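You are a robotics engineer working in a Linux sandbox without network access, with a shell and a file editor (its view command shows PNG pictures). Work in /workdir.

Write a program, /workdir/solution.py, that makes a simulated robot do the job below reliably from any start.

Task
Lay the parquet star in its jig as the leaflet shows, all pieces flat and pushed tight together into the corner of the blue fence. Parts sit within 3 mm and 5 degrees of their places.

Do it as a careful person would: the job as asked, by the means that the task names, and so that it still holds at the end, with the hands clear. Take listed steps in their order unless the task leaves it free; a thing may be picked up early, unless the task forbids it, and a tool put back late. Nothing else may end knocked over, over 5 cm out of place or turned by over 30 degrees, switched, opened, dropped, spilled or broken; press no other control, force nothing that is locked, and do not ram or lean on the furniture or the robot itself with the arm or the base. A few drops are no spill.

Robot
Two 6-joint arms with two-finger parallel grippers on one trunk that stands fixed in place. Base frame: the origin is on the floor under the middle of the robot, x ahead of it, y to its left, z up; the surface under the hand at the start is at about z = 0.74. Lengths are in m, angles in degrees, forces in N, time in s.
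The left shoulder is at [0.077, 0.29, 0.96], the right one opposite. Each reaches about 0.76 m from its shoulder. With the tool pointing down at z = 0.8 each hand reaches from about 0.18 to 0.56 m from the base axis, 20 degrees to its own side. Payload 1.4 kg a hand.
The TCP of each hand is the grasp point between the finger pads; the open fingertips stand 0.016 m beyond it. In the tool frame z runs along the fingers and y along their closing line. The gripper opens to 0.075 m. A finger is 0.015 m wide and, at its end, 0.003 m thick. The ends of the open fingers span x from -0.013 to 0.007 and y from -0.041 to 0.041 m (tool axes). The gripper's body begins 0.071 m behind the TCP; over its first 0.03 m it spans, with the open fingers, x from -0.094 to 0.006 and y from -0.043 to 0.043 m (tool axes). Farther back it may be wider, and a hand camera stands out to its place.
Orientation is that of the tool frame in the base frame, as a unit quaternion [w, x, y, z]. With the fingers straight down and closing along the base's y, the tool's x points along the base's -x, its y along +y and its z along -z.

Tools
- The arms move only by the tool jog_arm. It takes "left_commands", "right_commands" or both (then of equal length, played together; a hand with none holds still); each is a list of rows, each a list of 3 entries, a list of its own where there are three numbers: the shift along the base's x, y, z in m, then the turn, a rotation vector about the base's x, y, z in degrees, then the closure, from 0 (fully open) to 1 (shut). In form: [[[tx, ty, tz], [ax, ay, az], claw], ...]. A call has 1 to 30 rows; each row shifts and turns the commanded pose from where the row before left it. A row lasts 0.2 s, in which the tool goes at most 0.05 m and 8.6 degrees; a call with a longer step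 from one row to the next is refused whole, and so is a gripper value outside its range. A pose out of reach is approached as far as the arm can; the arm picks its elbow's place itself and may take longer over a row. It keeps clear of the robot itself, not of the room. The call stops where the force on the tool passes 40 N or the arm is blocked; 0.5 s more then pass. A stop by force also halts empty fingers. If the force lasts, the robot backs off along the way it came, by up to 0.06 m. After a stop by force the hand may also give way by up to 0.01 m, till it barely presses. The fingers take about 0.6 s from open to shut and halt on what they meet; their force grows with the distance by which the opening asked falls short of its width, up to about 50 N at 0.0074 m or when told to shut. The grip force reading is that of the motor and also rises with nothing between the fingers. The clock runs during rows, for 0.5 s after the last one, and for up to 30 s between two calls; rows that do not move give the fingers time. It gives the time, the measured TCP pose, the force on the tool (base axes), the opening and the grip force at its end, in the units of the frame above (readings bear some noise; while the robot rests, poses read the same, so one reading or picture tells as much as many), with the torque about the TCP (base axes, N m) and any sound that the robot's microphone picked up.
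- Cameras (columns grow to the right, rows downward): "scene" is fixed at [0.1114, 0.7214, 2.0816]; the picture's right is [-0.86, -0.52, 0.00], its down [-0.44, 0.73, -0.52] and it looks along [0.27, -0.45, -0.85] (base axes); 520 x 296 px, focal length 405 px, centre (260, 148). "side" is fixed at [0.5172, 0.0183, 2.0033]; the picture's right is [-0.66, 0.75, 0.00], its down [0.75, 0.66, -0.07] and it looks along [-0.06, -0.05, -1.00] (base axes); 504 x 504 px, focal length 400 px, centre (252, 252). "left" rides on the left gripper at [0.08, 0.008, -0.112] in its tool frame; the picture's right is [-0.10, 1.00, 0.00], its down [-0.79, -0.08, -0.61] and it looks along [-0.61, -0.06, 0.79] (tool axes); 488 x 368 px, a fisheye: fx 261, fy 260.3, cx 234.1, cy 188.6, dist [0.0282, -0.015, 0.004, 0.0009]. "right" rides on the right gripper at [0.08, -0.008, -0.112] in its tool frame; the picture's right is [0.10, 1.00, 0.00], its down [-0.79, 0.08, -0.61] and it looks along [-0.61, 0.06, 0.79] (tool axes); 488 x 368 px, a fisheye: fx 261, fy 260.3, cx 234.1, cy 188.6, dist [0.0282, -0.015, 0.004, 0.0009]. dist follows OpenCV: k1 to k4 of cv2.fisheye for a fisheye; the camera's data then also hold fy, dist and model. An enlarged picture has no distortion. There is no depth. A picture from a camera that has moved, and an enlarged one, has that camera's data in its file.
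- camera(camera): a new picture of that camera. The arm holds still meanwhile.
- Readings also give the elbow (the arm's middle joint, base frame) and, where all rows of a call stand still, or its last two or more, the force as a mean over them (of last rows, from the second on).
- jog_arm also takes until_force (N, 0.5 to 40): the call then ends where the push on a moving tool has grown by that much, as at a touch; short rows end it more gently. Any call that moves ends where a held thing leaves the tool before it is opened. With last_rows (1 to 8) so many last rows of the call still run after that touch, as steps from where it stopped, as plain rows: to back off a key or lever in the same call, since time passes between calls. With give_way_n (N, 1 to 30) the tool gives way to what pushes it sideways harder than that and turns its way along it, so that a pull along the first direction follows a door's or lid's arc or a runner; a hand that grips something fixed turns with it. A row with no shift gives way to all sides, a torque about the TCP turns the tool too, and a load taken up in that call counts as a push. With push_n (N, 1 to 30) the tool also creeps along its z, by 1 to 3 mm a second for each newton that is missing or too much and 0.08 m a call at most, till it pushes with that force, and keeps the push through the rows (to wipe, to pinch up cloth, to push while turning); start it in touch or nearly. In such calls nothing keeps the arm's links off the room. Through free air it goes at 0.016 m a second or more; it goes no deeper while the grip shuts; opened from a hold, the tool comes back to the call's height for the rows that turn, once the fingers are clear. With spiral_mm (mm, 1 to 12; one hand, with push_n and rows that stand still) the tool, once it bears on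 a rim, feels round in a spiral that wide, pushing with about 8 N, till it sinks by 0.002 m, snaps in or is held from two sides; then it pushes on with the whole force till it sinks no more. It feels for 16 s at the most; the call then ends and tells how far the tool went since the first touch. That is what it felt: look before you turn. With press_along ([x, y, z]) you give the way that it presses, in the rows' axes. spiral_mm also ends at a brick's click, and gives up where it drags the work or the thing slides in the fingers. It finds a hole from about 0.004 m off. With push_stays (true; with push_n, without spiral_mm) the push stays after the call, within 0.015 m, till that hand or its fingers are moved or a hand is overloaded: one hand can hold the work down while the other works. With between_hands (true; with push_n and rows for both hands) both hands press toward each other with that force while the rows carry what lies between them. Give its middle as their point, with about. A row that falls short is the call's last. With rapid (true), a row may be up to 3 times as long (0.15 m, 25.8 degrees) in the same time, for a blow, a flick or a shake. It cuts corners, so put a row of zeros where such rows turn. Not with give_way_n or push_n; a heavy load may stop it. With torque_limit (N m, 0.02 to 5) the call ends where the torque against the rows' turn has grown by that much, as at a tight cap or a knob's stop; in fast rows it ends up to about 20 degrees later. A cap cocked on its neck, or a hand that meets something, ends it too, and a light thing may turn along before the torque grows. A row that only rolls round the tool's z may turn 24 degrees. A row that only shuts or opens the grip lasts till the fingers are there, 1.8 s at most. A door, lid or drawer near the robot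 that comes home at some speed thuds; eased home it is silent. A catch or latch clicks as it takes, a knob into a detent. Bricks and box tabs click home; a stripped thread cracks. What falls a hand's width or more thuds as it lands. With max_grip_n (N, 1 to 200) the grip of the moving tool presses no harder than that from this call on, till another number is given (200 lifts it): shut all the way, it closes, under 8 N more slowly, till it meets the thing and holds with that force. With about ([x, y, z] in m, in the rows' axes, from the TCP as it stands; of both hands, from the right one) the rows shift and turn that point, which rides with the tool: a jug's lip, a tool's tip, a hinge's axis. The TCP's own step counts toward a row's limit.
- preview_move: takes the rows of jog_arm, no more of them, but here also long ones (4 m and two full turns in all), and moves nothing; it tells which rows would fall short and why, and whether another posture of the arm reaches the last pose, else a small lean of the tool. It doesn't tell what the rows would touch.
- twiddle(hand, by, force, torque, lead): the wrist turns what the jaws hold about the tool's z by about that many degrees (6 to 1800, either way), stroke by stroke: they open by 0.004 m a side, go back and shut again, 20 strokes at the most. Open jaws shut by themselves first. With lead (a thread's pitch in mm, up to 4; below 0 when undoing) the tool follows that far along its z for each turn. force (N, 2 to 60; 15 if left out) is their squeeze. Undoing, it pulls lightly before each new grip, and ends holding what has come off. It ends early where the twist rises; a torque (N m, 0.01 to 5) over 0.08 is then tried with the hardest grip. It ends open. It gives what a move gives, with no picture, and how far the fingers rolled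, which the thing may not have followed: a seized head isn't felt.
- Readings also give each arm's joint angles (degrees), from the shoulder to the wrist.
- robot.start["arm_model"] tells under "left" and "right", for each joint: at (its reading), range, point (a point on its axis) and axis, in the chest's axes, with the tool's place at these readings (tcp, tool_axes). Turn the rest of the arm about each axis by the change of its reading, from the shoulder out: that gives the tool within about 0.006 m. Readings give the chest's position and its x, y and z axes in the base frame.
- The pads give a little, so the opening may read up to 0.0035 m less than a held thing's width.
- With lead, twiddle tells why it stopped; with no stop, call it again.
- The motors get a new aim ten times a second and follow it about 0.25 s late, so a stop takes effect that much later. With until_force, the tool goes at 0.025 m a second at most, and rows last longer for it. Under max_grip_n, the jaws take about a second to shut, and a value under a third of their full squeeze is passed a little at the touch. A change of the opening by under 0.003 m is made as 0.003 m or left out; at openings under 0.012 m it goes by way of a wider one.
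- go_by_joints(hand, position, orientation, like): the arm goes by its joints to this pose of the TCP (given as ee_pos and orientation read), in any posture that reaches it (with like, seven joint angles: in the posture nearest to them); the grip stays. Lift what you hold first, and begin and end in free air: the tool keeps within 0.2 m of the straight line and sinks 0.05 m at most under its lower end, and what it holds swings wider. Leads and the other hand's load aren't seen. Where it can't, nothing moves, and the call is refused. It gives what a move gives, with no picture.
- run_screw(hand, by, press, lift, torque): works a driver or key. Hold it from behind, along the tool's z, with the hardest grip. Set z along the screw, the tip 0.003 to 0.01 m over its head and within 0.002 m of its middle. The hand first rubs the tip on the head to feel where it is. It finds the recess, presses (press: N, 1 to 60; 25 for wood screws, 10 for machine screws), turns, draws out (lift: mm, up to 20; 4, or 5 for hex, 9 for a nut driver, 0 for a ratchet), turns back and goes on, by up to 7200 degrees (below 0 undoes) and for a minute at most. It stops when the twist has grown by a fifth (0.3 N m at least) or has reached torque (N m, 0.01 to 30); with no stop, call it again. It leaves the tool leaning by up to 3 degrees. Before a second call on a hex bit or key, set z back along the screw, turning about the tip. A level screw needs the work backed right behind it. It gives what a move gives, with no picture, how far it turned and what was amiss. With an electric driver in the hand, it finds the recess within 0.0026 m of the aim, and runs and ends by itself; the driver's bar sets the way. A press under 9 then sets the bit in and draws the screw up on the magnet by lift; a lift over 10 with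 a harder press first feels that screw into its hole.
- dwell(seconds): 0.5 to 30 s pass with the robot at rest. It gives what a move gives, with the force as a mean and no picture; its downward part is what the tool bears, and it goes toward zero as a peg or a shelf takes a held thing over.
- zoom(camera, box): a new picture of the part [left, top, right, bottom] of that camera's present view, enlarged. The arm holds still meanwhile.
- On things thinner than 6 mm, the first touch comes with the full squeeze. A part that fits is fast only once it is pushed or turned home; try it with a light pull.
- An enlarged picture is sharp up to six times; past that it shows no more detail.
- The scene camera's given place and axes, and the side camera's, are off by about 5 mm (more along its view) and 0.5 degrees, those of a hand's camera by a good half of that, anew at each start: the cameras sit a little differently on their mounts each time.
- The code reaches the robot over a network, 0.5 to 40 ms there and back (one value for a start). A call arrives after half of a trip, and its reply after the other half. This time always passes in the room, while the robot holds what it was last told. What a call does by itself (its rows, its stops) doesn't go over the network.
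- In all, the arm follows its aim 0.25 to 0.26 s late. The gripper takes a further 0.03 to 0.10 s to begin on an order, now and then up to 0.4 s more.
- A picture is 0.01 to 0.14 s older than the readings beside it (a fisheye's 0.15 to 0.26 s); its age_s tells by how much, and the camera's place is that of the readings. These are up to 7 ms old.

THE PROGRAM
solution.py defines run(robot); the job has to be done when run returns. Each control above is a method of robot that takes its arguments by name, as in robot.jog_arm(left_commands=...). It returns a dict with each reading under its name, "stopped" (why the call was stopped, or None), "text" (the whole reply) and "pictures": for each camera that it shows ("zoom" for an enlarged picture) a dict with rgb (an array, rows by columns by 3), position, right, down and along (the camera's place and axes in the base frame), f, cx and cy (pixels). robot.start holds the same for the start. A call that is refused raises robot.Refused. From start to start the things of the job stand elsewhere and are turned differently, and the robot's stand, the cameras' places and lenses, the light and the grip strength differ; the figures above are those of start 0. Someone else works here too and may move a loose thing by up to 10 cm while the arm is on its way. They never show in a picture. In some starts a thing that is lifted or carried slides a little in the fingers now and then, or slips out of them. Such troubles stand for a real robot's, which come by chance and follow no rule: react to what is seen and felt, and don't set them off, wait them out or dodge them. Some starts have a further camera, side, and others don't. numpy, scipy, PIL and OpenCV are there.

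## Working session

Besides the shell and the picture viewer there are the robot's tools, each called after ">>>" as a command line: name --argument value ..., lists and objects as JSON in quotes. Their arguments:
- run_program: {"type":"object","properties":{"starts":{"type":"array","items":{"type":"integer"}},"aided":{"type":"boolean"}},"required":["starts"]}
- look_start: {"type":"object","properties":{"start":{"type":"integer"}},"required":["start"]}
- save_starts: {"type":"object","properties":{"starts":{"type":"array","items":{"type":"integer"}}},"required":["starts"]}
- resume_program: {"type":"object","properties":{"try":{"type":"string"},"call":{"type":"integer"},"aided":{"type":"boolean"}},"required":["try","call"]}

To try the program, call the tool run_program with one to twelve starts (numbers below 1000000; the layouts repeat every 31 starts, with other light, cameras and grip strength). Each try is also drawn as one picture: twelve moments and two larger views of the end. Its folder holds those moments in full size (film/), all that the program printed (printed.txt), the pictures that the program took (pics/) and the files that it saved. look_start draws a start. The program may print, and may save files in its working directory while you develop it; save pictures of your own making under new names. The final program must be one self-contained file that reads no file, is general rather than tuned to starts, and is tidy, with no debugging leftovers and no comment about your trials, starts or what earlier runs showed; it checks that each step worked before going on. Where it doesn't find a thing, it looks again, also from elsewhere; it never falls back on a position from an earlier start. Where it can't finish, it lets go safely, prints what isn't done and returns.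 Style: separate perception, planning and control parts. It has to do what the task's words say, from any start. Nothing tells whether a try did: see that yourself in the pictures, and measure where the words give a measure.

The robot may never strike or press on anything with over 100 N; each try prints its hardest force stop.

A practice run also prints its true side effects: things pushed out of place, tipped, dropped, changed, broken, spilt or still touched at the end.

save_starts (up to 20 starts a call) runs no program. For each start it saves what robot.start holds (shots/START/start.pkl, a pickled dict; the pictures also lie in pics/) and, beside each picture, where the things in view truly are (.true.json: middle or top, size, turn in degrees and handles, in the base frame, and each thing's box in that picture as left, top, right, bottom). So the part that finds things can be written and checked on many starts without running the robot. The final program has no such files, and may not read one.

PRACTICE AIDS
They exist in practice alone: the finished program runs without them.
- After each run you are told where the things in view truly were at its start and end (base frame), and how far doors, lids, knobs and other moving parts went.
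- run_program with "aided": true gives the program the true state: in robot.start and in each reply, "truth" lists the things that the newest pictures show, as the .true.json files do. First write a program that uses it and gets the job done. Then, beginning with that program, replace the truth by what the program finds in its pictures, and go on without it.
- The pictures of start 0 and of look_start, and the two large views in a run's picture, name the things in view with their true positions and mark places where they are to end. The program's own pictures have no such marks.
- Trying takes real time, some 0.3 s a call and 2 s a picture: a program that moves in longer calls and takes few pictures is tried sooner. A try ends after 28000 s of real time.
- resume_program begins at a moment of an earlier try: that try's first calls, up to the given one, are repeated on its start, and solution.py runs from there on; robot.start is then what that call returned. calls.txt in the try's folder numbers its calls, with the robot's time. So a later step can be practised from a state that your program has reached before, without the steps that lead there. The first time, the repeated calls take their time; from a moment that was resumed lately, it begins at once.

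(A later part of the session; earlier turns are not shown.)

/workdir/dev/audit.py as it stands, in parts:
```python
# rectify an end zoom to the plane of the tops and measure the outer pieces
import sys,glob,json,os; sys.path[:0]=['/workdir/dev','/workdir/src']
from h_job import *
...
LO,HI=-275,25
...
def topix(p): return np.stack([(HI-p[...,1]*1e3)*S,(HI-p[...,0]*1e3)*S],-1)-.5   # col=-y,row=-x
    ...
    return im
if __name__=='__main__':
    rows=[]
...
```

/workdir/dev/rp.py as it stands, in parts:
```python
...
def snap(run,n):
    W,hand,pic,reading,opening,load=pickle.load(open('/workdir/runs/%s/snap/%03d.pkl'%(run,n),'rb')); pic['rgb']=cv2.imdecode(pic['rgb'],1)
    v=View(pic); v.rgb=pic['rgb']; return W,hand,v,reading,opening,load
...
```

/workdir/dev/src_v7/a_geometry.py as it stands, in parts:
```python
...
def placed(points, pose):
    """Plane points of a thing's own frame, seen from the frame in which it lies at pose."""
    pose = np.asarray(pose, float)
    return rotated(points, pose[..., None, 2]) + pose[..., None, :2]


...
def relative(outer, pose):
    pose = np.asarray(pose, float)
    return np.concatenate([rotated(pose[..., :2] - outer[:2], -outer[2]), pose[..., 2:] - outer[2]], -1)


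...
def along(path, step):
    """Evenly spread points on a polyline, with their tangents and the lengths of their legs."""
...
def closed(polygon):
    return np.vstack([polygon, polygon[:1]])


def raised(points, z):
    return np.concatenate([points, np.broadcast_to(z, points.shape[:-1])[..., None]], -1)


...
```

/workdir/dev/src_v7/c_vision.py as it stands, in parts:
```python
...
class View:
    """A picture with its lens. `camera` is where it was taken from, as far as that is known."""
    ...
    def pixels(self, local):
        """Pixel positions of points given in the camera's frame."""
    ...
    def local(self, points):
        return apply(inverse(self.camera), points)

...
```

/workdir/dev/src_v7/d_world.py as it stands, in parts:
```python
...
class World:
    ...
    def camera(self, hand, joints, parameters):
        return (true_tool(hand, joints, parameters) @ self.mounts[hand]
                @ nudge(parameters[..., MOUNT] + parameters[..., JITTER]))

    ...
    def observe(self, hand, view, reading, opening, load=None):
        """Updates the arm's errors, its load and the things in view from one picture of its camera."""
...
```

View /tmp/a.png

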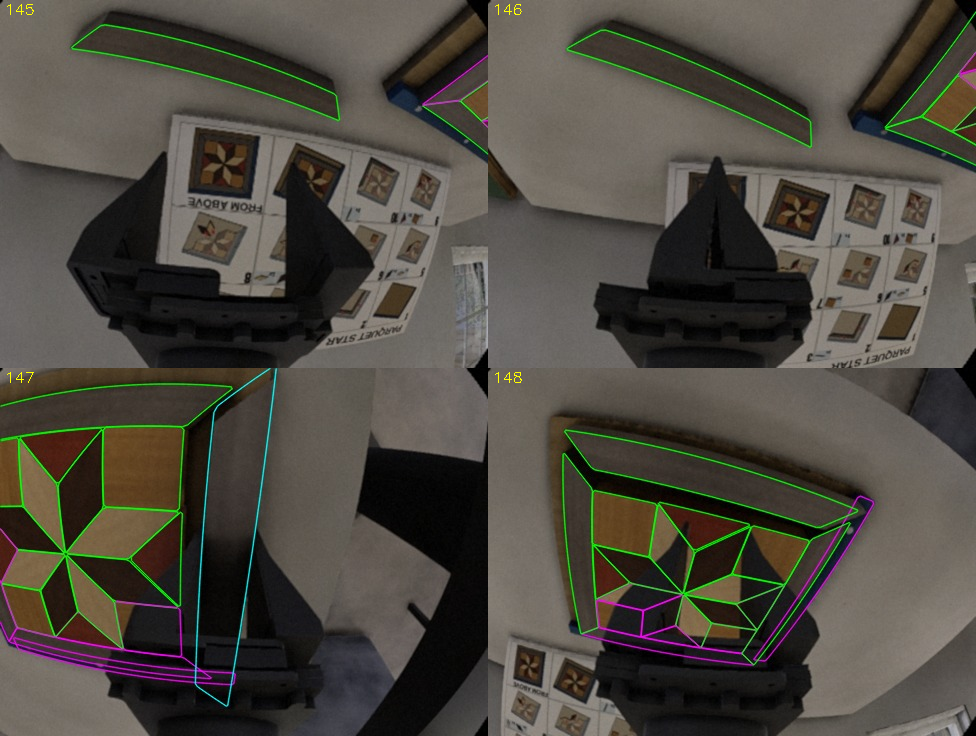

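```bash
cd /workdir; sed -n 1,420p src/f_plan.py
```

```text
from e_slide import *

# ======================================================================================
# Planning: free room, ways through the air and viewpoints
# ======================================================================================

CRUISE = BOARD + THICKNESS + 15 * MM
FINGER_HEIGHT = 4.5 * MM
LEAST_JOINT_ROOM = 1 * DEG


class Room:
    """What the hands have to keep clear of."""

    def __init__(self, world, but=None):
        self.world = world
        self.pieces = [piece for piece in world.pieces if piece.present and piece is not but]
        self.board = placed(BOARD_OUTLINE, world.jig.pose)
        self.fences = [placed(fence, world.jig.pose) for fence in FENCES]
        self.prisms = world.prisms(but)
        self.leaflet = world.leaflet.planes(world.jig)

    def walls(self, level):
        """The fixed things that stop a piece sliding at this level."""
        return self.fences if level == BOARD else [self.board, self.world.leaflet.outline(self.world.jig)]

    def piece_gap(self, shape, poses, level):
        others = [piece.outline for piece in self.pieces if piece.level + THICKNESS > level]
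        return least_gap(placed(shape.outline, poses), self.walls(level) + others)

    def finger_gap(self, postures, openings):
        gaps = np.full(postures.shape[:-1], np.inf)
        for level in {top for _, top in self.prisms}:
            prints, low = finger_prints(postures, openings, level + 2.5 * MM)
            apart = np.full(low.shape, np.inf)
            apart[low] = least_gap(prints[low], [outline for outline, top in self.prisms if top == level])
            gaps = np.minimum(gaps, apart.min(-1))
        return gaps

    def leaflet_gap(self, points):
        return (points @ self.leaflet[:, :3].T + self.leaflet[:, 3]).max(-1)

    def body_gap(self, postures, openings=MAX_OPENING):
        """The room between the gripper, but for its fingertips, and anything else."""
        tools = tool_frame(postures)
        points = apply(tools, BODY_POINTS)
        fingers = apply(tools[..., None, :, :], finger_corners(openings)[..., 0, :, :])
        gaps = np.minimum(points[..., 2] - TABLE, self.leaflet_gap(points))
        low = points[..., 2] < CRUISE
        points, apart = points[low], gaps[low]
        for outline, top in self.prisms:
            apart = np.minimum(apart, np.maximum(outside(points[:, :2], outline) - 6 * MM, points[:, 2] - top))
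        gaps[low] = apart
        return np.minimum(gaps.min(-1), self.leaflet_gap(fingers).min((-1, -2)))

    def joint_room(self, hand, postures):
        return arm_room(hand, self.world.joints_for(hand, tool_frame(postures))) - LEAST_JOINT_ROOM

    def working_room(self, hand, postures, level):
        """The joint room at postures on a level and straight above them, where the hand comes from."""
        above = shifted(postures, (0, 0, CRUISE - level))
        return np.minimum(self.joint_room(hand, postures), self.joint_room(hand, above))

    def misgiving(self, postures):
        """A cost for postures like those at which a hand has failed before."""
        costs = np.zeros(postures.shape[:-1])
        for failed in self.world.mishaps:
            costs += 3 * np.exp(-(length(postures[..., :3] - failed[:3]) / (10 * MM)) ** 2
                                - (length(wrap(postures[..., 3:] - failed[3:])) / (15 * DEG)) ** 2)
        return costs


def shifted(postures, by):
    by = np.asarray(by, float)
    return postures + np.pad(by, [(0, 0)] * (by.ndim - 1) + [(0, 6 - by.shape[-1])])


def cruising(postures, load=None, margin=0.0):
    """The postures, raised as far as is needed to pass over the pieces."""
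    points = np.vstack([HULL_POINTS, load.corners]) if load else HULL_POINTS
    lowest = apply(tool_frame(postures), points)[..., 2].min(-1)
    return shifted(postures, np.multiply.outer(np.maximum(CRUISE + margin - lowest, 0), (0, 0, 1)))


def line(start, goal, stride):
    """Postures, one for each row, that lead straight to the goal with a gentle start and end."""
    change = np.r_[goal[:3] - start[:3], wrap(goal[3:] - start[3:])]
    time = np.linspace(0, 1, 3 + int(max(length(change[:3]) / stride, abs(change[3:]).max() / (3 * DEG))))[1:]
    return start + np.outer(time**2 * (3 - 2 * time), change)


def route(world, hand, start, goal, load=None):
    """Postures, one for each row, that swing a hand smoothly about its shoulder to the goal, the higher the faster."""
    middle = shoulder(hand)[:2]
    ends = np.array([start, goal])
    azimuths = bearing(ends[:, :2] - middle)
    ends[:, :2], ends[:, 3] = np.c_[azimuths, length(ends[:, :2] - middle)], wrap(ends[:, 3] - azimuths)
    span = (abs(ends[1] - ends[0]) / DEG * (1.5, 2.5, 2.5, 0.6, 1, 0.6)).max()
    room, options = Room(world) if world.jig else None, []
    for tuck in (0, 0.02, 0.05, 0.1, 0.16):
        time = np.linspace(0, 1, 3 + int(max(1.4 * np.sqrt(span), span / 3.5) + 40 * tuck))[1:]
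        share = time**3 * (10 - 15 * time + 6 * time**2)
        path = ends[0] + np.outer(share, ends[1] - ends[0])
        radii = path[:, 1] - tuck * np.sin(np.pi * share)
        path[:, 3], path[:, :2] = path[:, 3] + path[:, 0], middle + radii[:, None] * direction(path[:, 0])
        path = cruising(path, load, np.minimum(4 * MM * span * np.diff(share, append=1), 15 * MM))
        if room is None:
            return path
        points = apply(tool_frame(path[:-1]), np.vstack([HULL_POINTS, load.corners]) if load else HULL_POINTS)
        strain = max(-room.joint_room(hand, path[:-1]).min() - 3 * DEG, 0)
        fault = max(3 * MM - room.leaflet_gap(points).min(), 0) + 0.1 * strain
        if fault == 0:
            return path
        options.append((fault, path))
    return min(options, key=lambda option: option[0])[1]


def viewpoint(world, hand, corners, near, shunned=(), distance=0.19):
    """A posture, not far from `near` and unlike those shunned, that sees these points steeply from above."""
    room = Room(world)
    points = np.vstack([corners.mean(0), corners])
    azimuth = bearing(points[0, :2] - shoulder(hand)[:2])
    headings = np.r_[azimuth + np.arange(-60, 61, 20) * DEG, near[3]]
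    heading, tilt, beyond, height = np.array(list(itertools.product(
        headings, np.arange(-10, 41, 10) * DEG, np.arange(-0.16, 0.09, 0.02), (0.05, 0.08, 0.12, 0.17)))).T
    postures = posture(points[0] + raised(beyond[:, None] * direction(heading), height), heading, tilt)
    cameras = tool_frame(postures) @ world.mounts[hand]
    sight, local = points[0] - cameras[:, :3, 3], apply(inverse(cameras), points)
    slant = np.arccos(-sight[:, 2] / length(sight))
    aside, above = np.moveaxis(np.arcsin(local[..., :2] / length(local)[..., None]) * (1, -1) / DEG, -1, 0)
    cut_off = np.maximum(np.maximum(abs(above - 22) - 14, abs(aside) - 44), 0)
    cost = ((slant / (25 * DEG)) ** 2 + ((length(sight) - distance) / 0.08) ** 2 + ((above[:, 0] - 20) / 7) ** 2
            + np.minimum(cut_off / 5, 1.5).sum(1)
            + length(postures[:, :3] - near[:3]) / 0.15 + abs(wrap(heading - near[3])) / (60 * DEG))
    for other in shunned:
        cost += 4 * np.exp(-(length((cameras - tool_frame(other) @ world.mounts[hand])[:, :3, 3]) / 0.07) ** 2)
    cost += 1e3 * np.maximum(8 * DEG - room.joint_room(hand, postures), 0)
    best = np.argsort(cost)[:200]
    return postures[best[np.argmin(cost[best] + 1e4 * np.maximum(15 * MM - room.body_gap(postures[best]), 0))]]


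# ======================================================================================
# Planning: gripping a piece and putting it down
# ======================================================================================

TILTS = np.array([-15, 0, 12, 24, 35, 45]) * DEG
TILT_COSTS = np.array([0.35, 0.05, 0, 0.1, 0.4, 1.4])
GRIP_WIDTH = {MAPLE: SLANT, WALNUT: SLANT, SQUARE: SIDE, TRIANGLE: SLANT, STRIP: BORDER}
RELEASE = 2.5 * MM
PUT_DOWN_OFFSETS = np.array([0, 3, 6, 9, 12, 15, 19, 24, 30, 38, 48, 60, 75, 95, 120]) * MM
SECOND_CARRY = 4.0
BOARD_MARGIN = 16 * MM


def grip_table(headings, shifts=(0,), middle=(0, 0)):
    """Rows of (x, y, heading, cost) in a piece's frame; a shift moves the grip along its heading."""
    return np.array([(*(middle + shift * MM * direction(heading * DEG)), heading * DEG, (shift / 22) ** 2)
                     for heading in headings for shift in shifts])


GRIPS = {MAPLE: grip_table((22.5, -22.5, 157.5, -157.5)), WALNUT: grip_table((22.5, -22.5, 157.5, -157.5)),
         SQUARE: grip_table((0, 90, 180, -90), (0, -14)), TRIANGLE: grip_table((0, 180), middle=(0, SLANT / 6)),
         STRIP: grip_table((0, 180), (0, -18, 18, -36))}


@dataclass
class Carry:
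    """Grip a piece at one posture and put it down at a pose in the jig's frame."""
    hand: str
    piece: Thing
    posture: np.ndarray
    opening: float
    goal: np.ndarray
    final: bool
    cost: float


def grip_postures(shape, poses, level):
    """The postures that grip a piece lying at these poses, as (pose, grip, tilt, posture)."""
    headings = (poses[:, None, 2] + GRIPS[shape][:, 2])[..., None]
    lead = (9 * MM * TILTS - 3 * MM)[:, None] * direction(headings)
    heights = level + FINGER_HEIGHT + 6 * MM * abs(np.sin(TILTS))
    return posture(raised(placed(GRIPS[shape][:, :2], poses)[:, :, None] + lead, heights), headings, TILTS)


def grip_costs(room, shape, poses, level, margin, clearance=0.5 * MM):
    """The cost of having the fingers, this far off, round a piece, as (pose, hand, grip, tilt)."""
    postures = grip_postures(shape, poses, level)
    spare = np.stack([room.working_room(hand, postures, level) for hand in HANDS], 1)
    usable = (spare > 0).any(1)
    gaps = np.full(usable.shape, -1.0)
    gaps[usable] = room.finger_gap(postures[usable], GRIP_WIDTH[shape] + 2 * margin)
    usable &= gaps > clearance
    usable[usable] = room.body_gap(postures[usable], GRIP_WIDTH[shape] + 2 * margin) > 3 * MM
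    costs = 2 * np.exp(-np.maximum(gaps - clearance, 0) / (2 * MM)) + room.misgiving(postures)
    costs = costs[:, None] + np.exp(-np.maximum(spare, 0) / (6 * DEG))
    return np.where(usable[:, None] & (spare > 0), costs, np.inf)


def alike(shape, poses):
    """The poses, with those in which the piece looks the same, as (turn, pose, xy and yaw)."""
    return poses + np.multiply.outer(np.arange(0, 6, shape.period), (0, 0, 1))[:, None]


def put_down_choices(room, shape, target):
    """For each (hand, grip, tilt) the best pose from which the piece can slide to target, and its cost."""
    jig = room.world.jig.pose
    offsets = -np.array([(u, v, 0) for u, v in itertools.product(PUT_DOWN_OFFSETS, repeat=2)])
    way = compose(jig, target + np.linspace(1, 0, 10)[:, None, None] * offsets)
    gaps = room.piece_gap(shape, way, BOARD)
    on_board = outside(way[0, :, :2], room.board) < -BOARD_MARGIN
    usable = on_board & (gaps[0] > 2 * MM) & (gaps.min(0) > min(gaps[-1, 0], 0) - MM)
    if not usable.any():
        return None, np.full((len(HANDS), len(GRIPS[shape]), len(TILTS)), np.inf)
    costs = length(offsets) / (14 * MM) + 3 * np.exp(-np.maximum(gaps[0], 0) / (2.5 * MM))
    costs = costs[usable, None, None, None] + grip_costs(room, shape, way[0, usable], BOARD, RELEASE)
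    return (target + offsets[usable])[costs.argmin(0)], costs.min(0)


def resting_places(room, shape, rng, count=160):
    """Poses, among the pieces' first places or on the board, at which one has room all round."""
    area = room.world.work_area
    poses = rng.uniform((*area.min(0), -np.pi), (*area.max(0), np.pi), (8000, 3))
    poses = poses[(length(poses[:, :2] - (0.2, 0)) < 0.42) & (outside(poses[:, :2], area) < -shape.radius / 3)]
    on_board = outside(placed(shape.outline, poses), room.board).max(1) < 0.4 * shape.radius - 15 * MM
    on_board &= outside(poses[:, :2], room.board) < -BOARD_MARGIN
    off_board = outside(poses[:, :2], room.board) > 0
    for level, among in ((BOARD, poses[on_board]), (TABLE, poses[off_board])):
        yield level, among[room.piece_gap(shape, among, level) > 15 * MM][:count]


def plan_carry(world, piece, target, rng, hands, clearance):
    """The cheapest way to bring a piece near its target, if need be by way of a resting place.

    With no target, the piece is only taken off the board.
    """
    room, shape = Room(world, but=piece), piece.shape
    poses = alike(shape, piece.pose)[:, 0]
    handling = GRIPS[shape][:, 3, None] + TILT_COSTS
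    picks = grip_costs(room, shape, poses, piece.level, 3 * MM, clearance) + handling
    picks[:, [hand not in hands for hand in HANDS]] = np.inf
    if np.isinf(picks).all():
        return None
    options = []
    if target is not None:
        goals, puts = put_down_choices(room, shape, target)
        if goals is None:
            return None
        costs = picks + puts
        choice = np.unravel_index(costs.argmin(), costs.shape)
        options.append((costs[choice], choice, goals[choice[1:]], True))
    if target is None or options[0][0] > (puts + handling).min() + SECOND_CARRY:
        for level, places in resting_places(room, shape, rng):
            if not len(places) or (target is None and level == BOARD):
                continue
            places = alike(shape, places)
            there = grip_costs(room, shape, places.reshape(-1, 3), level, 6 * MM)
            there = there.reshape(places.shape[:2] + picks.shape[1:])
            onward = 0 if target is None else (there + handling + puts).min((0, 2, 3, 4))
            onward = onward + SECOND_CARRY + length(places[0, :, :2] - (0.35, 0)) / 0.3
            costs = picks[None] + (there[0] + onward[:, None, None, None])[:, None]
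            place, *choice = np.unravel_index(costs.argmin(), costs.shape)
            options.append((costs.min(), choice, relative(world.jig.pose, places[0, place]), False))
    options = [option for option in options if np.isfinite(option[0])]
    if not options:
        return None
    cost, (turned, hand, grip, tilt), goal, final = min(options, key=lambda option: option[0])
    at = grip_postures(shape, poses, piece.level)[turned, grip, tilt]
    margin = 3 * MM + np.clip(room.finger_gap(at[None], GRIP_WIDTH[shape] + 6 * MM)[0] / 2 - MM, 0, 6 * MM)
    goal = goal - (0, 0, turned * shape.period)
    return Carry(list(HANDS)[hand], piece, at, min(GRIP_WIDTH[shape] + 2 * margin, MAX_OPENING), goal, final, cost)


def holding(load, pose, level):
    """The posture at which a load lies at this pose."""
    return upright_posture(lying(pose, level) @ inverse(load.grasp)) * (1, 1, 1, 1, 1, 0)


# ======================================================================================
# Planning: pushes, chosen by trying many in the simulation
# ======================================================================================

PIECE, HAND, WAY, SIDEWAYS, HEADING, TILT, ROLL, OPENING, RUN_UP = range(9)
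LEAST_GAIN = 0.4
# How likely a stroke is to end so many simulation steps beyond its aim.
STROKE_ERRORS = {-3: 0.1, -2: 0.2, -1: 0.3, 0: 0.3, 1: 0.1}
DRAG_SLACK, TIPPING_LEAD = 7 * MM, 12 * MM
DRAG_TILTS = np.array([48, 56, 62]) * DEG
PUSH_JIGGLE = np.array([0, 0, 7 * DEG, 3 * MM, 4 * DEG, 2 * DEG, 0, 0, 0.5 * MM])


@dataclass
class Push:
    """Lower the fingertips at a posture and move them level; `outcome` holds the poses expected.

    In a drag they press on the piece's top."""
    hand: str
    piece: Thing
    posture: np.ndarray
    opening: float
    stroke: np.ndarray
    outcome: dict
    gain: float
    drag: bool = False


class PushSearch:
    """Looks for the push after which cost(poses of the pieces) is least."""

    def __init__(self, world, pieces, cost, longest, rng):
        self.room, self.pieces, self.cost, self.rng = Room(world), pieces, cost, rng
        self.level, self.steps = pieces[0].level, int(longest / SLIDE_STEP)
        self.poses = np.array([piece.pose for piece in pieces])
        self.outlines = np.array([piece.outline for piece in pieces])

    def draw(self, shares, ways, scatter, hands, count=3000):
        """Random pushes on the pieces, each about along its way."""
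        rng, rows = self.rng, np.arange(count)
        pushes = np.zeros((count, 9))
        pushes[:, PIECE] = piece = rng.choice(len(shares), count, p=shares / shares.sum())
        pushes[:, HAND] = hand = rng.choice([list(HANDS).index(name) for name in hands], count)
        pushes[:, WAY] = way = ways[piece] + rng.normal(0, scatter, count)
        outlines = self.outlines[piece] - self.poses[piece, None, :2]
        sideways = cross(direction(way)[:, None], outlines)
        share = np.where(rng.random(count) < 0.5, rng.normal(0, 0.2, count), rng.uniform(-1, 1, count))
        pushes[:, SIDEWAYS] = abs(share) * np.where(share > 0, sideways.max(1), sideways.min(1))
        faces, sides = -normals(outlines), length(np.roll(outlines, -1, 1) - outlines)
        face = ((faces * direction(way)[:, None]).sum(-1) * (sides > MM) + rng.uniform(0, 0.4, (count, 4))).argmax(1)
        offset = self.poses[piece, :2] - np.array([shoulder(name)[:2] for name in HANDS])[hand]
        style = rng.choice(4, count, p=(0.4, 0.15, 0.3, 0.15))
        square_on = bearing(faces[rows, face]) + np.pi * rng.integers(0, 2, count) + np.pi / 2 * (style == 1)
        pushes[:, HEADING] = np.where(style < 2, square_on, bearing(offset) + rng.normal(0, 20 * DEG, count))
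        pushes[:, TILT] = np.clip((length(offset) - 0.45) * 3.6 + rng.normal(0.1, 0.22, count), -10 * DEG, 50 * DEG)
        widest = np.clip(sides[rows, face] - 18 * MM, 14 * MM, MAX_OPENING)
        pushes[:, OPENING] = (style == 0) * (rng.random(count) < 0.8) * widest * rng.choice((0.75, 1), count)
        stretched = (length(offset) > 0.63) & (style != 0) & (rng.random(count) < (length(offset) - 0.6) / 0.1)
        pushes[stretched, HEADING] = (bearing(offset) + rng.normal(0, 6 * DEG, count))[stretched]
        pushes[stretched, TILT] = rng.uniform(45, 66, stretched.sum()) * DEG
        pushes[stretched, ROLL] = rng.uniform(-90, 90, stretched.sum()) * DEG
        pushes[:, RUN_UP] = rng.uniform(3 * MM, 7 * MM, count)
        return pushes

    def prepare(self, pushes, most):
        """The pushes that a hand can make, with their first postures, longest strokes and effort."""
        ways, piece = direction(pushes[:, WAY]), pushes[:, PIECE].astype(int)
        starts = posture(np.zeros(3), *pushes[:, [HEADING, TILT, ROLL]].T)
        tips = apply(tool_frame(starts)[:, None], finger_corners(pushes[:, OPENING])[:, :, 0])
        starts[:, 2] = self.level + FINGER_HEIGHT + MM - tips[..., 2].min((1, 2))
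        prints, _ = finger_prints(starts, pushes[:, OPENING], self.level + THICKNESS)
        starts[:, :2] = self.poses[piece, :2] + pushes[:, [SIDEWAYS]] * ways[:, ::-1] * (-1, 1) - 0.17 * ways
        for _ in range(7):
            apart = gap(prints + starts[:, None, None, :2], self.outlines[piece, None]).min(1)
            starts[:, :2] += (apart - pushes[:, RUN_UP])[:, None] * ways
        keep = np.flatnonzero(apart < pushes[:, RUN_UP] + MM)
        keep = keep[self.spare(pushes[keep], starts[keep]) > 0]
        gaps = self.room.finger_gap(starts[keep], pushes[keep, OPENING])
        keep, gaps = keep[gaps > MM][:most], gaps[gaps > MM][:most]
        pushes, starts = pushes[keep], starts[keep]
        marks = np.linspace(0, self.steps, 8)
        path = shifted(starts[:, None], SLIDE_STEP * marks[:, None] * ways[keep, None])
        clear = (self.spare(pushes, path) > 0) & (self.room.body_gap(path, pushes[:, [OPENING]]) > 3 * MM)
        free = np.cumprod(clear, 1).sum(1)
        effort = np.exp(-gaps / (1.5 * MM)) + 0.1 * abs(pushes[:, ROLL]) + 0.1 * np.maximum(pushes[:, TILT] - 0.6, 0)
        effort += self.room.misgiving(starts) + 0.3 * np.exp(-self.spare(pushes, starts) / (4 * DEG))
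        return pushes[free > 1], starts[free > 1], marks[free - 1][free > 1], effort[free > 1]

    def spare(self, pushes, postures):
        """The joint room that each push's hand has at its postures."""
        spare = np.zeros(postures.shape[:-1])
        for index, hand in enumerate(HANDS):
            own = pushes[:, HAND] == index
            spare[own] = self.room.working_room(hand, postures[own], self.level)
        return spare

    def rate(self, pushes, starts, longest, effort, repeats=1):
        """The cost after each push and each step of it, over repeats with errors, and the poses."""
        errors = self.rng.normal(0, 1, (repeats, 3)) * (np.arange(repeats) > 0)[:, None]
        prints, _ = finger_prints(starts, pushes[:, OPENING], self.level + THICKNESS)
        erring = prints + 1.3 * MM * errors[:, None, None, None, :2]
        poses = slide([piece.shape for piece in self.pieces], self.poses, self.room.walls(self.level),
                      erring.reshape(-1, 2, 4, 2), np.tile(direction(pushes[:, WAY]), (repeats, 1)), self.steps + 1,
                      np.repeat(np.exp(0.35 * errors[:, 2]), len(pushes)))
        costs = self.cost(poses).reshape(repeats, len(pushes), -1).mean(0)
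        steps = np.arange(self.steps + 1)
        costs = sum(odds * costs[:, np.maximum(steps + lag, 0)] for lag, odds in STROKE_ERRORS.items())
        costs += effort[:, None] + 0.025 * steps + self.tipping(pushes, prints, poses)
        return np.where(steps <= longest[:, None], costs, np.inf), poses

    def tipping(self, pushes, prints, poses):
        """A cost for the steps in which an overhanging finger bears near a sharp corner, which may tip the piece."""
        piece = pushes[:, PIECE].astype(int)
        stout = np.array([np.inf if piece.shape is SQUARE else piece.shape.radius - 17 * MM for piece in self.pieces])
        middles = poses[np.arange(len(pushes)), :, piece, :2]
        moving = length(np.diff(middles, axis=1)) > 0.1 * MM
        middles = middles - SLIDE_STEP * np.arange(middles.shape[1])[:, None] * direction(pushes[:, [WAY]])
        levers = ((middles[:, 1:, None, None] - prints[:, None]) * normals(prints)[:, None]).sum(-1).max(-1).min(-1)
        overhang = pushes[:, [TILT]] * (np.cos(pushes[:, [WAY]] - pushes[:, [HEADING]]) < 0.2)
        risky = moving & (levers > stout[piece, None])
        return np.interp(overhang, (28 * DEG, 42 * DEG), (0, 1.5)) * np.cumsum(risky, 1)

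    def best(self, pushes):
        """The best of these pushes and of their neighbours, or None if none is worth making."""
        for most, kept in ((200, 10), (110, 8)):
            batch = self.prepare(pushes, most)
            if not len(batch[0]):
                return None
            leaders = np.argsort(self.rate(*batch)[0].min(1))[:kept]
            batch = [part[leaders] for part in batch]
            jiggled = np.tile(batch[0], (30, 1))
            pushes = np.vstack([batch[0], jiggled + self.rng.normal(0, 1, jiggled.shape) * PUSH_JIGGLE])
        costs, poses = self.rate(*batch, repeats=9)
        index, step = np.unravel_index(costs.argmin(), costs.shape)
        push, start = batch[0][index], batch[1][index]
        gain = float(self.cost(self.poses[None, None])[0, 0] - costs.min())
        if gain < LEAST_GAIN:
            return None
        outcome = dict(zip(self.pieces, poses[index, max(step - 1, 0)]))
        return Push(list(HANDS)[int(push[HAND])], self.pieces[int(push[PIECE])], start, push[OPENING],
                    step * SLIDE_STEP * direction(push[WAY]), outcome, gain)
```

```bash
cd /workdir/dev; cat rp.py | head -40; cat > hv.py <<'E'
# rectified hand views of the star, from snaps
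import sys,pickle; sys.path[:0]=['/workdir/dev','/workdir/src']
from tracing import *
from audit import topix,S,N,HI
def load(run,n):
    W,hand,pic,reading,opening,ld=pickle.load(open('/workdir/runs/%s/snap/%03d.pkl'%(run,n),'rb')); pic['rgb']=cv2.imdecode(pic['rgb'],1)
    return W,hand,pic,reading,opening,ld
def rect(W,v,rgb):
    rr,cc=np.mgrid[:N,:N]; p=np.stack([HI-(rr+.5)/S,HI-(cc+.5)/S],-1)*MM
    px=v.pixels(v.local(raised(placed(p.reshape(-1,2),W.jig.pose),BOARD+THICKNESS))).reshape(N,N,2).astype(np.float32)
    im=cv2.remap(rgb,px,None,cv2.INTER_CUBIC); im=np.clip(im*1.6,0,255).astype(np.uint8)
    for q in W.pieces:
        if q.present and q.shape is STRIP:
            for p in topix(along(closed(placed(q.shape.outline,relative(W.jig.pose,q.pose))),20*MM)[0]): cv2.circle(im,tuple(np.int32(p*16)),20,(0,255,255),-1,cv2.LINE_AA,4)
    return im
if __name__=='__main__':
    rows=[]
    for a in sys.argv[1:]:
        run,n=a.split(':'); W,hand,pic,reading,opening,ld=load(run,int(n)); v=View(pic); W.observe(hand,v,reading,opening,ld)
        im=rect(W,v,pic['rgb']); r0,r1=int((HI+200)*S),int((HI+262)*S)
        row=np.hstack([im[r0:r1,40:-40],im.transpose(1,0,2)[r0:r1,40:-40]]).copy()
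        cv2.putText(row,a+' eye %s'%((relative(W.jig.pose,np.r_[v.camera[:2,3],0])[:2]*1e3).round(),)+' z %.0f'%((v.camera[2,3]-.771)*1e3),(100,178),0,.6,(255,255,0),2); rows.append(row)
    cv2.imwrite('/tmp/a.png',np.vstack(rows)[...,::-1])
E
python hv.py 055_start175:{144,145,146,147,148,149,150}
```

```text
# replay helpers for snapshots
import sys; sys.path[:0]=['/workdir/src','/workdir/dev']
from tracing import *
from t12 import draw
from view import mosaic
def snap(run,n):
    W,hand,pic,reading,opening,load=pickle.load(open('/workdir/runs/%s/snap/%03d.pkl'%(run,n),'rb')); pic['rgb']=cv2.imdecode(pic['rgb'],1)
    v=View(pic); v.rgb=pic['rgb']; return W,hand,v,reading,opening,load
def annotate(W,v,k=1):
    im=cv2.resize(v.rgb,None,fx=k,fy=k,interpolation=cv2.INTER_CUBIC)
    for p in W.things: draw(v,im,p.shape,p.pose,p.level,(0,255,0) if p.seen_at==W.pictures else (255,0,255),k)
    return im
```

View /tmp/a.png

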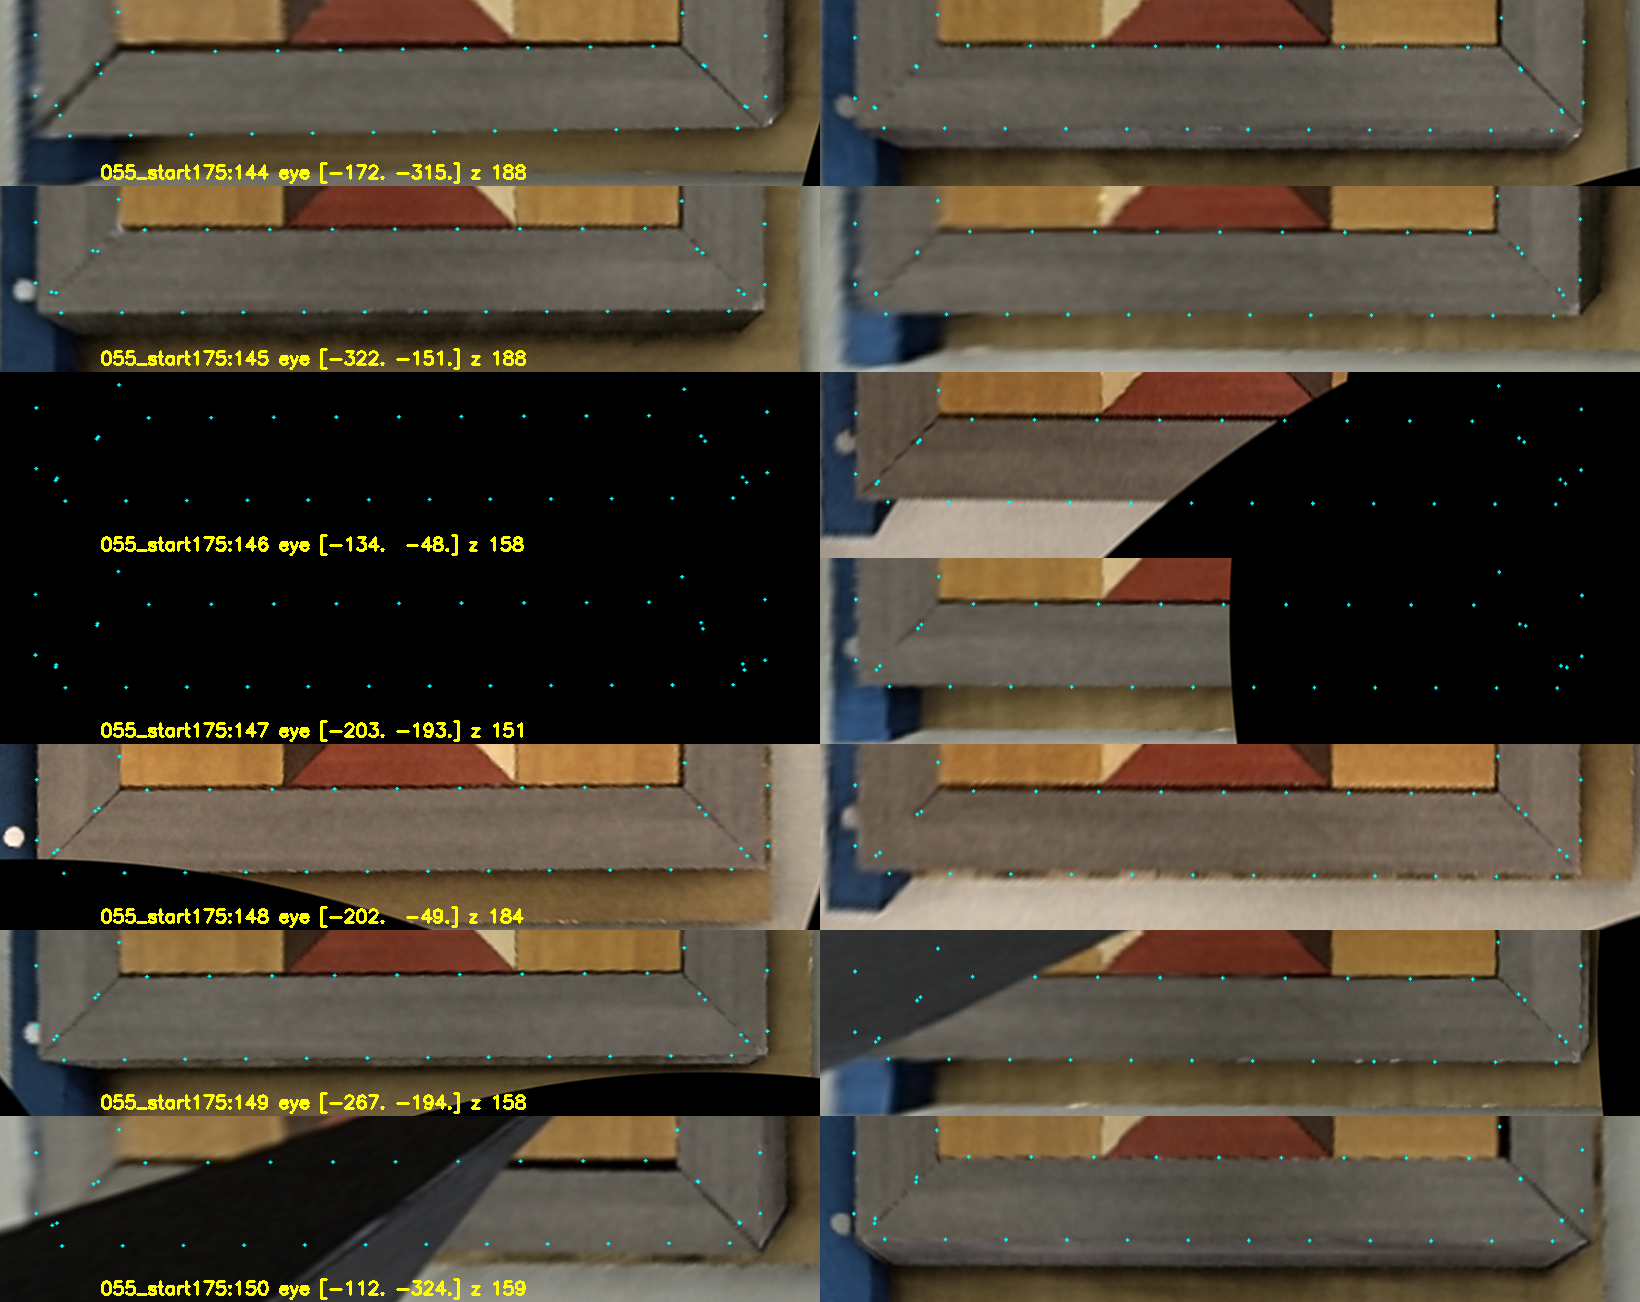

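```bash
cd /workdir; sed -n 556,706p src/d_world.py; sed -n 420,560p src/f_plan.py
```

```text
# ======================================================================================
# Perception: pieces that stand, lean or lie on others
# ======================================================================================

STRAY_STEPS = np.array([7, 6, 5, 4, 3, 2.2, 1.6, 1.2]) * MM
FLAT_BONUS = 0.055
TABLE_STRICTNESS = np.float32([2, 0.6, 0.6])
MIDDLE = np.array([0, 0, THICKNESS / 2])


def stands(frames):
    """Whether pieces at these frames stand on an edge."""
    return abs(frames[..., 2, 2]) < 0.5


@dataclass
class Stray:
    """Where a piece seems to rest, how well it shows there, and whether that is flat on table or board."""
    frame: np.ndarray
    rate: float
    flat: bool

    @property
    def middle(self):
        return apply(self.frame, MIDDLE[None])[0]

    @property
    def standing(self):
        return stands(self.frame)


class StraySearch:
    """Looks for a piece, turned any way, in several views at once. Its frames are those of the piece's middle."""

    def __init__(self, world, views, piece, centre, reach):
        self.world, self.piece, self.centre, self.reach = world, piece, centre, reach
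        margin = reach + piece.shape.radius + 0.04
        self.plans = [PlanView(view, centre - margin, centre + margin, BOARD + THICKNESS / 2) for view in views]
        self.evidence, self.covers = zip(*map(self.unexplained, self.plans))
        self.grains = [self.own_grain(plan) for plan in self.plans]
        ground = world.ground(self.plans[0].grid, piece)
        self.ground, self.props = (morph(ground, np.ones((3, 3))).ravel() for morph in (cv2.erode, cv2.dilate))
        self.points = piece.shape.edge_points[::2] - MIDDLE
        self.tangents, self.weights = piece.shape.edge_tangents[::2], piece.shape.edge_weights[::2]
        self.faces = piece.shape.planes[0] @ frame(MIDDLE)
        self.on_face = abs(self.points @ self.faces[:, :3].T + self.faces[:, 3]) < 0.01 * MM
        self.skin = np.vstack([raised(piece.shape.core, z) for z in (-6 * MM, 6 * MM)])

    def unexplained(self, plan):
        """How much each pixel looks like the piece and unlike what is known to be there, and the
        height below which another piece hides everything there."""
        board = plan.silhouette(placed(BOARD_OUTLINE, self.world.jig.pose), BOARD, BOARD)
        expected, cover = likeness(plan.colours * TABLE_STRICTNESS, np.zeros(3), SHADE) * ~board, np.zeros(board.shape)
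        for other in self.world.pieces:
            if other.present and other is not self.piece:
                top = other.level + THICKNESS
                covered = plan.silhouette(other.outline, other.level, top)
                like_other = likeness(plan.colours[covered], other.shape.colour, SHADE)
                expected[covered] = np.maximum(expected[covered], like_other)
                cover[plan.silhouette(other.outline, top, top)] = top - 3 * MM
                board &= ~covered
        expected[board] = likeness(plan.colours[board], BOARD_COLOUR, SHADE)
        evidence = likeness(plan.colours, self.piece.shape.colour, SHADE) * (1 - 0.7 * expected) * plan.seen
        return np.float32(evidence), cover.ravel()

    def own_grain(self, plan):
        """A plan's edges. For a strip, those of fence and leaflet count less, as the shade by them looks like one."""
        jig = self.world.jig
        known = plan.silhouette(self.world.leaflet.outline(jig), TABLE, BOARD)
        for fence in FENCES:
            known |= plan.silhouette(placed(inset(fence, -3 * MM), jig.pose), TABLE, BOARD + FENCE_HEIGHT)
        return plan.grain * np.float32(1 - 0.6 * (self.piece.shape is STRIP) * known.reshape(-1, 1))

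    def settle(self, frames):
        """Lets frames down onto whatever lies under them."""
        points = apply(frames, self.points)
        frames[:, 2, 3] += (self.ground[self.plans[0].index(points[..., :2])] - points[..., 2]).max(1)
        return frames

    def lay_flat(self, frames):
        poses = flat_pose(frames)
        on_board = outside(poses[:, :2], placed(BOARD_OUTLINE, self.world.jig.pose)) < 0
        return lying(poses, np.where(on_board, BOARD, TABLE) + THICKNESS / 2)

    def support(self, frames):
        """How well the views bear out the piece's edges, and its colour, at each frame."""
        points, skin = apply(frames, self.points), apply(frames, self.skin)
        ahead = apply(frames, self.points + MM * self.tangents)
        edges, colour, shown = np.zeros((3, len(frames)))
        for plan, evidence, grain, cover in zip(self.plans, self.evidence, self.grains, self.covers):
            here = plan.shadow(points)
            run, at, inner = plan.shadow(ahead) - here, plan.index(here), plan.index(plan.shadow(skin))
            facing = np.float32(inverse(frames) @ np.r_[plan.eye, 1] @ self.faces.T > 0) @ self.on_face.T
            weights = np.interp(facing, (0, 1, 2), (0, 1, 0.4)) * self.weights * (0.1 + (points[..., 2] > cover[at]))
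            edges -= np.average((grain[at] * direction(2 * bearing(run))).sum(-1), 1, weights)
            colour += np.average(evidence.ravel()[inner], 1, 0.1 + (skin[..., 2] > cover[inner]))
            shown += plan.seen.ravel()[inner].mean(1)
        return np.array([edges, colour]) / (0.6 * shown + 0.4 * len(self.plans))

    def implausibility(self, frames):
        """A cost for frames that are buried, balance on an edge, gainsay the fingers, or were seen to in vain."""
        index = self.plans[0].index
        skin, props = apply(frames, self.skin), self.props[index(apply(frames, self.points)[..., :2])]
        buried = (self.ground[index(skin[..., :2])] > skin[..., 2]).mean(1)
        lean = np.arccos(np.minimum(-frames[:, 2, :3] @ self.faces[:, :3].T, 1).max(1))
        cost = 3 * buried + 0.07 * np.minimum(lean / (10 * DEG), 1) * (np.ptp(props, axis=1) == 0)
        if self.piece.on_edge is not None:
            cost += 0.3 * (stands(frames) != self.piece.on_edge)
        for outline in self.piece.seen_to:
            cost += 0.08 * (outside(frames[:, :2, 3], outline) < 10 * MM)
        return cost + np.maximum(length(frames[:, :2, 3] - self.centre) - self.reach, 0) / 0.05

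    def rate(self, frames):
        edges, colour = self.support(frames)
        return edges + colour + np.minimum(colour - 0.55, 0) - self.implausibility(frames)

    def guesses(self, count):
        """Random frames, most of them where the views agree on the piece's colour."""
        rng, grid = self.world.rng, self.plans[0].grid.reshape(-1, 2)
        above = raised(grid, self.ground + 15 * MM)
        places = [plan.index(plan.shadow(above)) for plan in self.plans]
        colour = sum(cv2.GaussianBlur(evidence, (0, 0), 3).ravel()[at] for evidence, at in zip(self.evidence, places))
        odds = (colour / (0.5 + sum(plan.seen.ravel()[at] for plan, at in zip(self.plans, places)))) ** 6 + 1e-12
        odds *= length(grid - self.centre) < self.reach
        odds[outside(grid, self.world.leaflet.outline(self.world.jig)) < 0] *= 1e-6
        yaw, spin = rng.uniform(0, 2 * np.pi, (2, count))
        spin = rng.normal(0, 3 * DEG, count) + np.pi * (spin > np.pi) if self.piece.shape is STRIP else spin
        lean = np.clip(rng.uniform(-15, 110, count), 0, 90) * DEG
        middles = above[rng.choice(len(odds), count, p=odds / odds.sum())]
        return frame(middles, turn(2, yaw) @ turn(0, lean) @ turn(2, spin))

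    def climb(self, frames, rest):
        """The best frame near these, and its rate; rest(frames) puts them on the ground."""
        rng, frames = self.world.rng, rest(frames)
        rates, levers = self.rate(frames), np.r_[1, 1, 1, np.hypot(*abs(self.points).max(0)[[[1, 2, 0], [2, 0, 1]]])]
        for count, step in zip(2 ** np.arange(len(STRAY_STEPS), 0, -1), STRAY_STEPS):
            jiggles = step * rng.normal(0, 1, (count, 2048 // count, 6)) * rng.random((count, 2048 // count, 1))
            jiggles[:, 0] = 0
            tries = rest((frames[np.argsort(-rates)[:count], None] @ nudge(jiggles / levers)).reshape(-1, 4, 4))
            rates = self.rate(tries).reshape(count, -1)
            frames, rates = tries.reshape(count, -1, 4, 4)[np.arange(count), rates.argmax(1)], rates.max(1)
        return frames[rates.argmax()], rates.max()

    def best(self):
        """The likeliest way that the piece rests; it counts as flat unless another way shows clearly better."""
        free, free_rate = self.climb(self.guesses(5000), self.settle)
        flat, flat_rate = self.climb(np.concatenate([self.guesses(2000), [free, self.piece.frame]]), self.lay_flat)
        if flat_rate + FLAT_BONUS > free_rate and self.world.can_lie(self.piece.shape, flat_pose(flat)):
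            return Stray(flat @ frame(-MIDDLE), flat_rate, True)
        return Stray(free @ frame(-MIDDLE), free_rate, False)

    def best_drag(self, hands):
        """The best way to draw the first piece along a free path with a finger laid on its top."""
        piece, steps, ways = self.pieces[0], np.arange(self.steps + 1), direction(np.arange(0, 360, 10) * DEG)
        poses = np.tile(self.poses, (len(ways), len(steps), 1, 1))
        poses[:, :, 0, :2] += SLIDE_STEP * steps[:, None] * ways[:, None]
        gaps = Room(self.room.world, but=piece).piece_gap(piece.shape, poses[:, :, 0], self.level)
        free = np.cumprod(gaps > min(gaps[0, 0], 3 * MM) - 0.3 * MM, 1)
        costs = np.where(free, self.cost(poses) + 0.025 * steps, np.inf)
        gains = costs[0, 0] - costs
        hand = min(hands, key=lambda hand: length(piece.pose[:2] - shoulder(hand)[:2]))
        plans = []
        for side, tilt, opening in itertools.product((1, -1), DRAG_TILTS, (0, 35 * MM)):
            heading = bearing(piece.pose[:2] - shoulder(hand)[:2]) - side * 16 * DEG
            postures, touches, wedges = finger_on_top(piece, heading, tilt, side * np.pi / 2, opening)
            usable = (self.room.joint_room(hand, postures) > 0) & (self.room.body_gap(postures, opening) > 6 * MM)
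            if not usable.any():
                continue
            postures, touches, wedges = postures[usable], touches[usable], wedges[usable]
            steady = np.tanh(-outside(touches + TIPPING_LEAD * ways[:, None, None], piece.outline) / (5 * MM))
            holds = np.clip(0.3 + np.moveaxis(wedges @ ways.T, -1, 0), 0, 1)
            off_middle = length(touches[:, 0] - piece.pose[:2])
            odds = (steady * holds).mean(-1) - 0.07 * self.room.misgiving(postures) - 2 * off_middle
            for way, touch in enumerate(odds.argmax(1)):
                track = touches[touch, 0] + (SLIDE_STEP * steps[:, None] + TIPPING_LEAD / 2) * ways[way]
                step = gains[way, :max((outside(track, piece.outline) < 0).sum(), 7)].argmax()
                gain = gains[way, step] * odds[way, touch] * (1 - tilt / 4)
                plans.append(Push(hand, piece, postures[touch], opening, (step * SLIDE_STEP + DRAG_SLACK) * ways[way],
                                  {piece: poses[way, step, 0]}, gain, drag=True))
        for plan in sorted(plans, key=lambda plan: -plan.gain):
            end = shifted(plan.posture, plan.stroke)[None]
            if plan.gain <= LEAST_GAIN:
                break
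            if self.room.body_gap(end, plan.opening) > 6 * MM and self.room.joint_room(hand, end) > 0:
                return plan
        return None


def finger_on_top(piece, heading, tilt, roll, opening):
    """Postures that lay a slanting finger on a piece; for each, and for some errors of it, where the
    finger touches and which way it wedges the piece. It wedges where its tip reaches over an edge."""
    bare = posture(np.zeros(3), heading, tilt, roll)
    edges = min(apply(tool_frame(bare), finger_corners(opening)[:, :2, 2:]), key=lambda finger: finger[..., 2].min())
    tip = edges[0].mean(0)
    underside = np.linspace(edges[0], edges[1], 14)[:9]
    underside = np.concatenate([underside.mean(1, keepdims=True), underside], 1).reshape(-1, 3) - tip
    errors = np.vstack([(0, 0), 3 * MM * direction(np.arange(6) * np.pi / 3)])
    tips = piece.pose[:2] + np.array(list(itertools.product(np.arange(-36, 37, 2) * MM, repeat=2)))
    points = tips[:, None, None] + errors[:, None] + underside[:, :2]
    over = outside(points, piece.outline) < 0
    usable, first = over.any(-1).all(-1), over.argmax(-1)
    touches = np.take_along_axis(points, first[..., None, None], 2)[usable, :, 0]
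    across = normals(piece.outline)
    crossed = (touches @ across.T - (across * piece.outline).sum(1)).argmax(-1)
    return (shifted(bare, raised(tips[usable], piece.level + THICKNESS) - tip), touches,
            -across[crossed] * (first[usable, :, None] > 2))


def misfit(shape, poses, target):
    """About how far a piece's corners are from where they belong."""
    twist = wrap(poses[..., 2] - target[2], shape.period)
    return np.hypot(length(poses[..., :2] - target[:2]), 0.7 * shape.radius * twist)


def plan_seating(world, targets, rng, hands=tuple(HANDS)):
    """The push that brings pieces nearest to their targets, given as (pose, tolerance) in the room."""
    on_board = [piece for piece in world.pieces if piece.present and piece.level == BOARD]
    pieces = list(targets) + [piece for piece in on_board if piece not in targets]

    def cost(poses):
        return sum(np.hypot(misfit(piece.shape, poses[:, :, i], target), tolerance) / MM
                   for i, (piece, (target, tolerance)) in enumerate(targets.items()))

    errors = np.array([misfit(piece.shape, piece.pose, target) for piece, (target, _) in targets.items()])
    ways = np.array([bearing(target[:2] - piece.pose[:2] + MM) for piece, (target, _) in targets.items()])
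    search = PushSearch(world, pieces, cost, min(errors.max() * 1.2 + 22 * MM, 80 * MM), rng)
    return search.best(search.draw(errors**2, ways, 30 * DEG, hands))


def grip_reach():
    """How far from its shoulder a hand grips, for headings from 0 to 180 degrees off the arm's."""
    radii = np.arange(0.3, 0.75, 0.004)
    tips = raised(shoulder("left")[:2] + np.outer(radii, (1, 0)), TABLE + 8 * MM)[:, None, None]
    low = posture(tips, np.arange(0, 181, 5)[:, None] * DEG, TILTS)
    spare = joint_room(backward("left", tool_frame(np.stack([low, shifted(low, (0, 0, CRUISE - TABLE))])))).min(0)
    return (radii[:, None] * (spare > LEAST_JOINT_ROOM).any(-1)).max(0)


GRIP_REACH = grip_reach()
NEAREST_GRIP = 0.26


def grip_lack(shape, poses, others, margin):
    """About how far a piece has to move before a hand can grip it among these outlines."""
    points, headings = placed(GRIPS[shape][:, :2], poses), poses[..., None, 2] + GRIPS[shape][:, 2]
    arms = points - np.array([shoulder(hand)[:2] for hand in HANDS]).reshape((2,) + (1,) * (points.ndim - 1) + (2,))
    reach = np.interp(abs(wrap(headings - bearing(arms))), np.arange(0, 181, 5) * DEG, GRIP_REACH)
    out_of_reach = np.maximum(np.maximum((length(arms) - reach).min(0), NEAREST_GRIP - points[..., 0]) + margin, 0)
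    aside = GRIP_WIDTH[shape] / 2 + 5 * MM
    pads = np.array(list(itertools.product((-14 * MM, 0, 14 * MM), (-aside, aside))))
    pads = (points[..., None, :] + rotated(pads, headings[..., None])).reshape(poses.shape[:-1] + (-1, 2))
    across = normals(others)
    apart = (across @ pads.swapaxes(-1, -2)[..., None, :, :] - (across * others).sum(-1)[..., None]).max(-2).min(-2)
    cramped = np.maximum(5 * MM + margin / 2 - apart.reshape(headings.shape + (-1,)).min(-1), 0)
    return (out_of_reach + 1.5 * cramped + 8 * MM * GRIPS[shape][:, 3]).min(-1)


def plan_fetch(world, piece, margin, rng, hands=tuple(HANDS)):
    """The push or drag that brings a piece nearest to where it can be gripped."""
    pieces = [piece] + [other for other in world.pieces if other is not piece and other.present
                        and other.level == piece.level and gap(other.outline, piece.outline) < 0.11]
    walls = Room(world).walls(piece.level)
    shoulders = np.array([shoulder(hand)[:2] for hand in HANDS])

    def remoteness(poses):
        beyond = np.maximum(length(poses[..., None, :2] - shoulders).min(-1) - 0.7 + 4 * margin, 0)
        return 1.5 * beyond + 3 * np.maximum(outside(poses[..., :2], world.work_area) + 10 * MM, 0)

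    def cost(poses):
        some = poses[:, ::3]
        others = [placed(other.shape.outline, some[:, :, i]) for i, other in enumerate(pieces) if i]
        others = np.stack(others + [np.broadcast_to(wall, some.shape[:2] + wall.shape) for wall in walls], 2)
        shoved = length(some[:, :, 1:, :2] - search.poses[1:, :2]).sum(-1) * (0.1 if piece.level == TABLE else 1)
        total = grip_lack(piece.shape, some[:, :, 0], others, margin) + remoteness(some).sum(-1) + shoved
        return np.repeat(total, 3, 1)[:, :poses.shape[1]] / (3 * MM)

    search = PushSearch(world, pieces, cost, 84 * MM, rng)
    shares = np.array([4.0] + [gap(other.outline, piece.outline) < 15 * MM for other in pieces[1:]])
    drag = search.best_drag(hands)
    if drag and length(piece.pose[:2] - shoulders).min() > 0.675:
        return drag
    push = search.best(search.draw(shares, np.full(len(pieces), np.pi), 80 * DEG, hands, 5000))
    return max(filter(None, (push, drag)), key=lambda plan: plan.gain, default=None)


# ======================================================================================
# Planning: getting a piece to lie flat again
# ======================================================================================

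RAKE_STROKES = np.arange(5, 240, 5) * MM
RISE = np.array([0, 0, CRUISE - TABLE])
```

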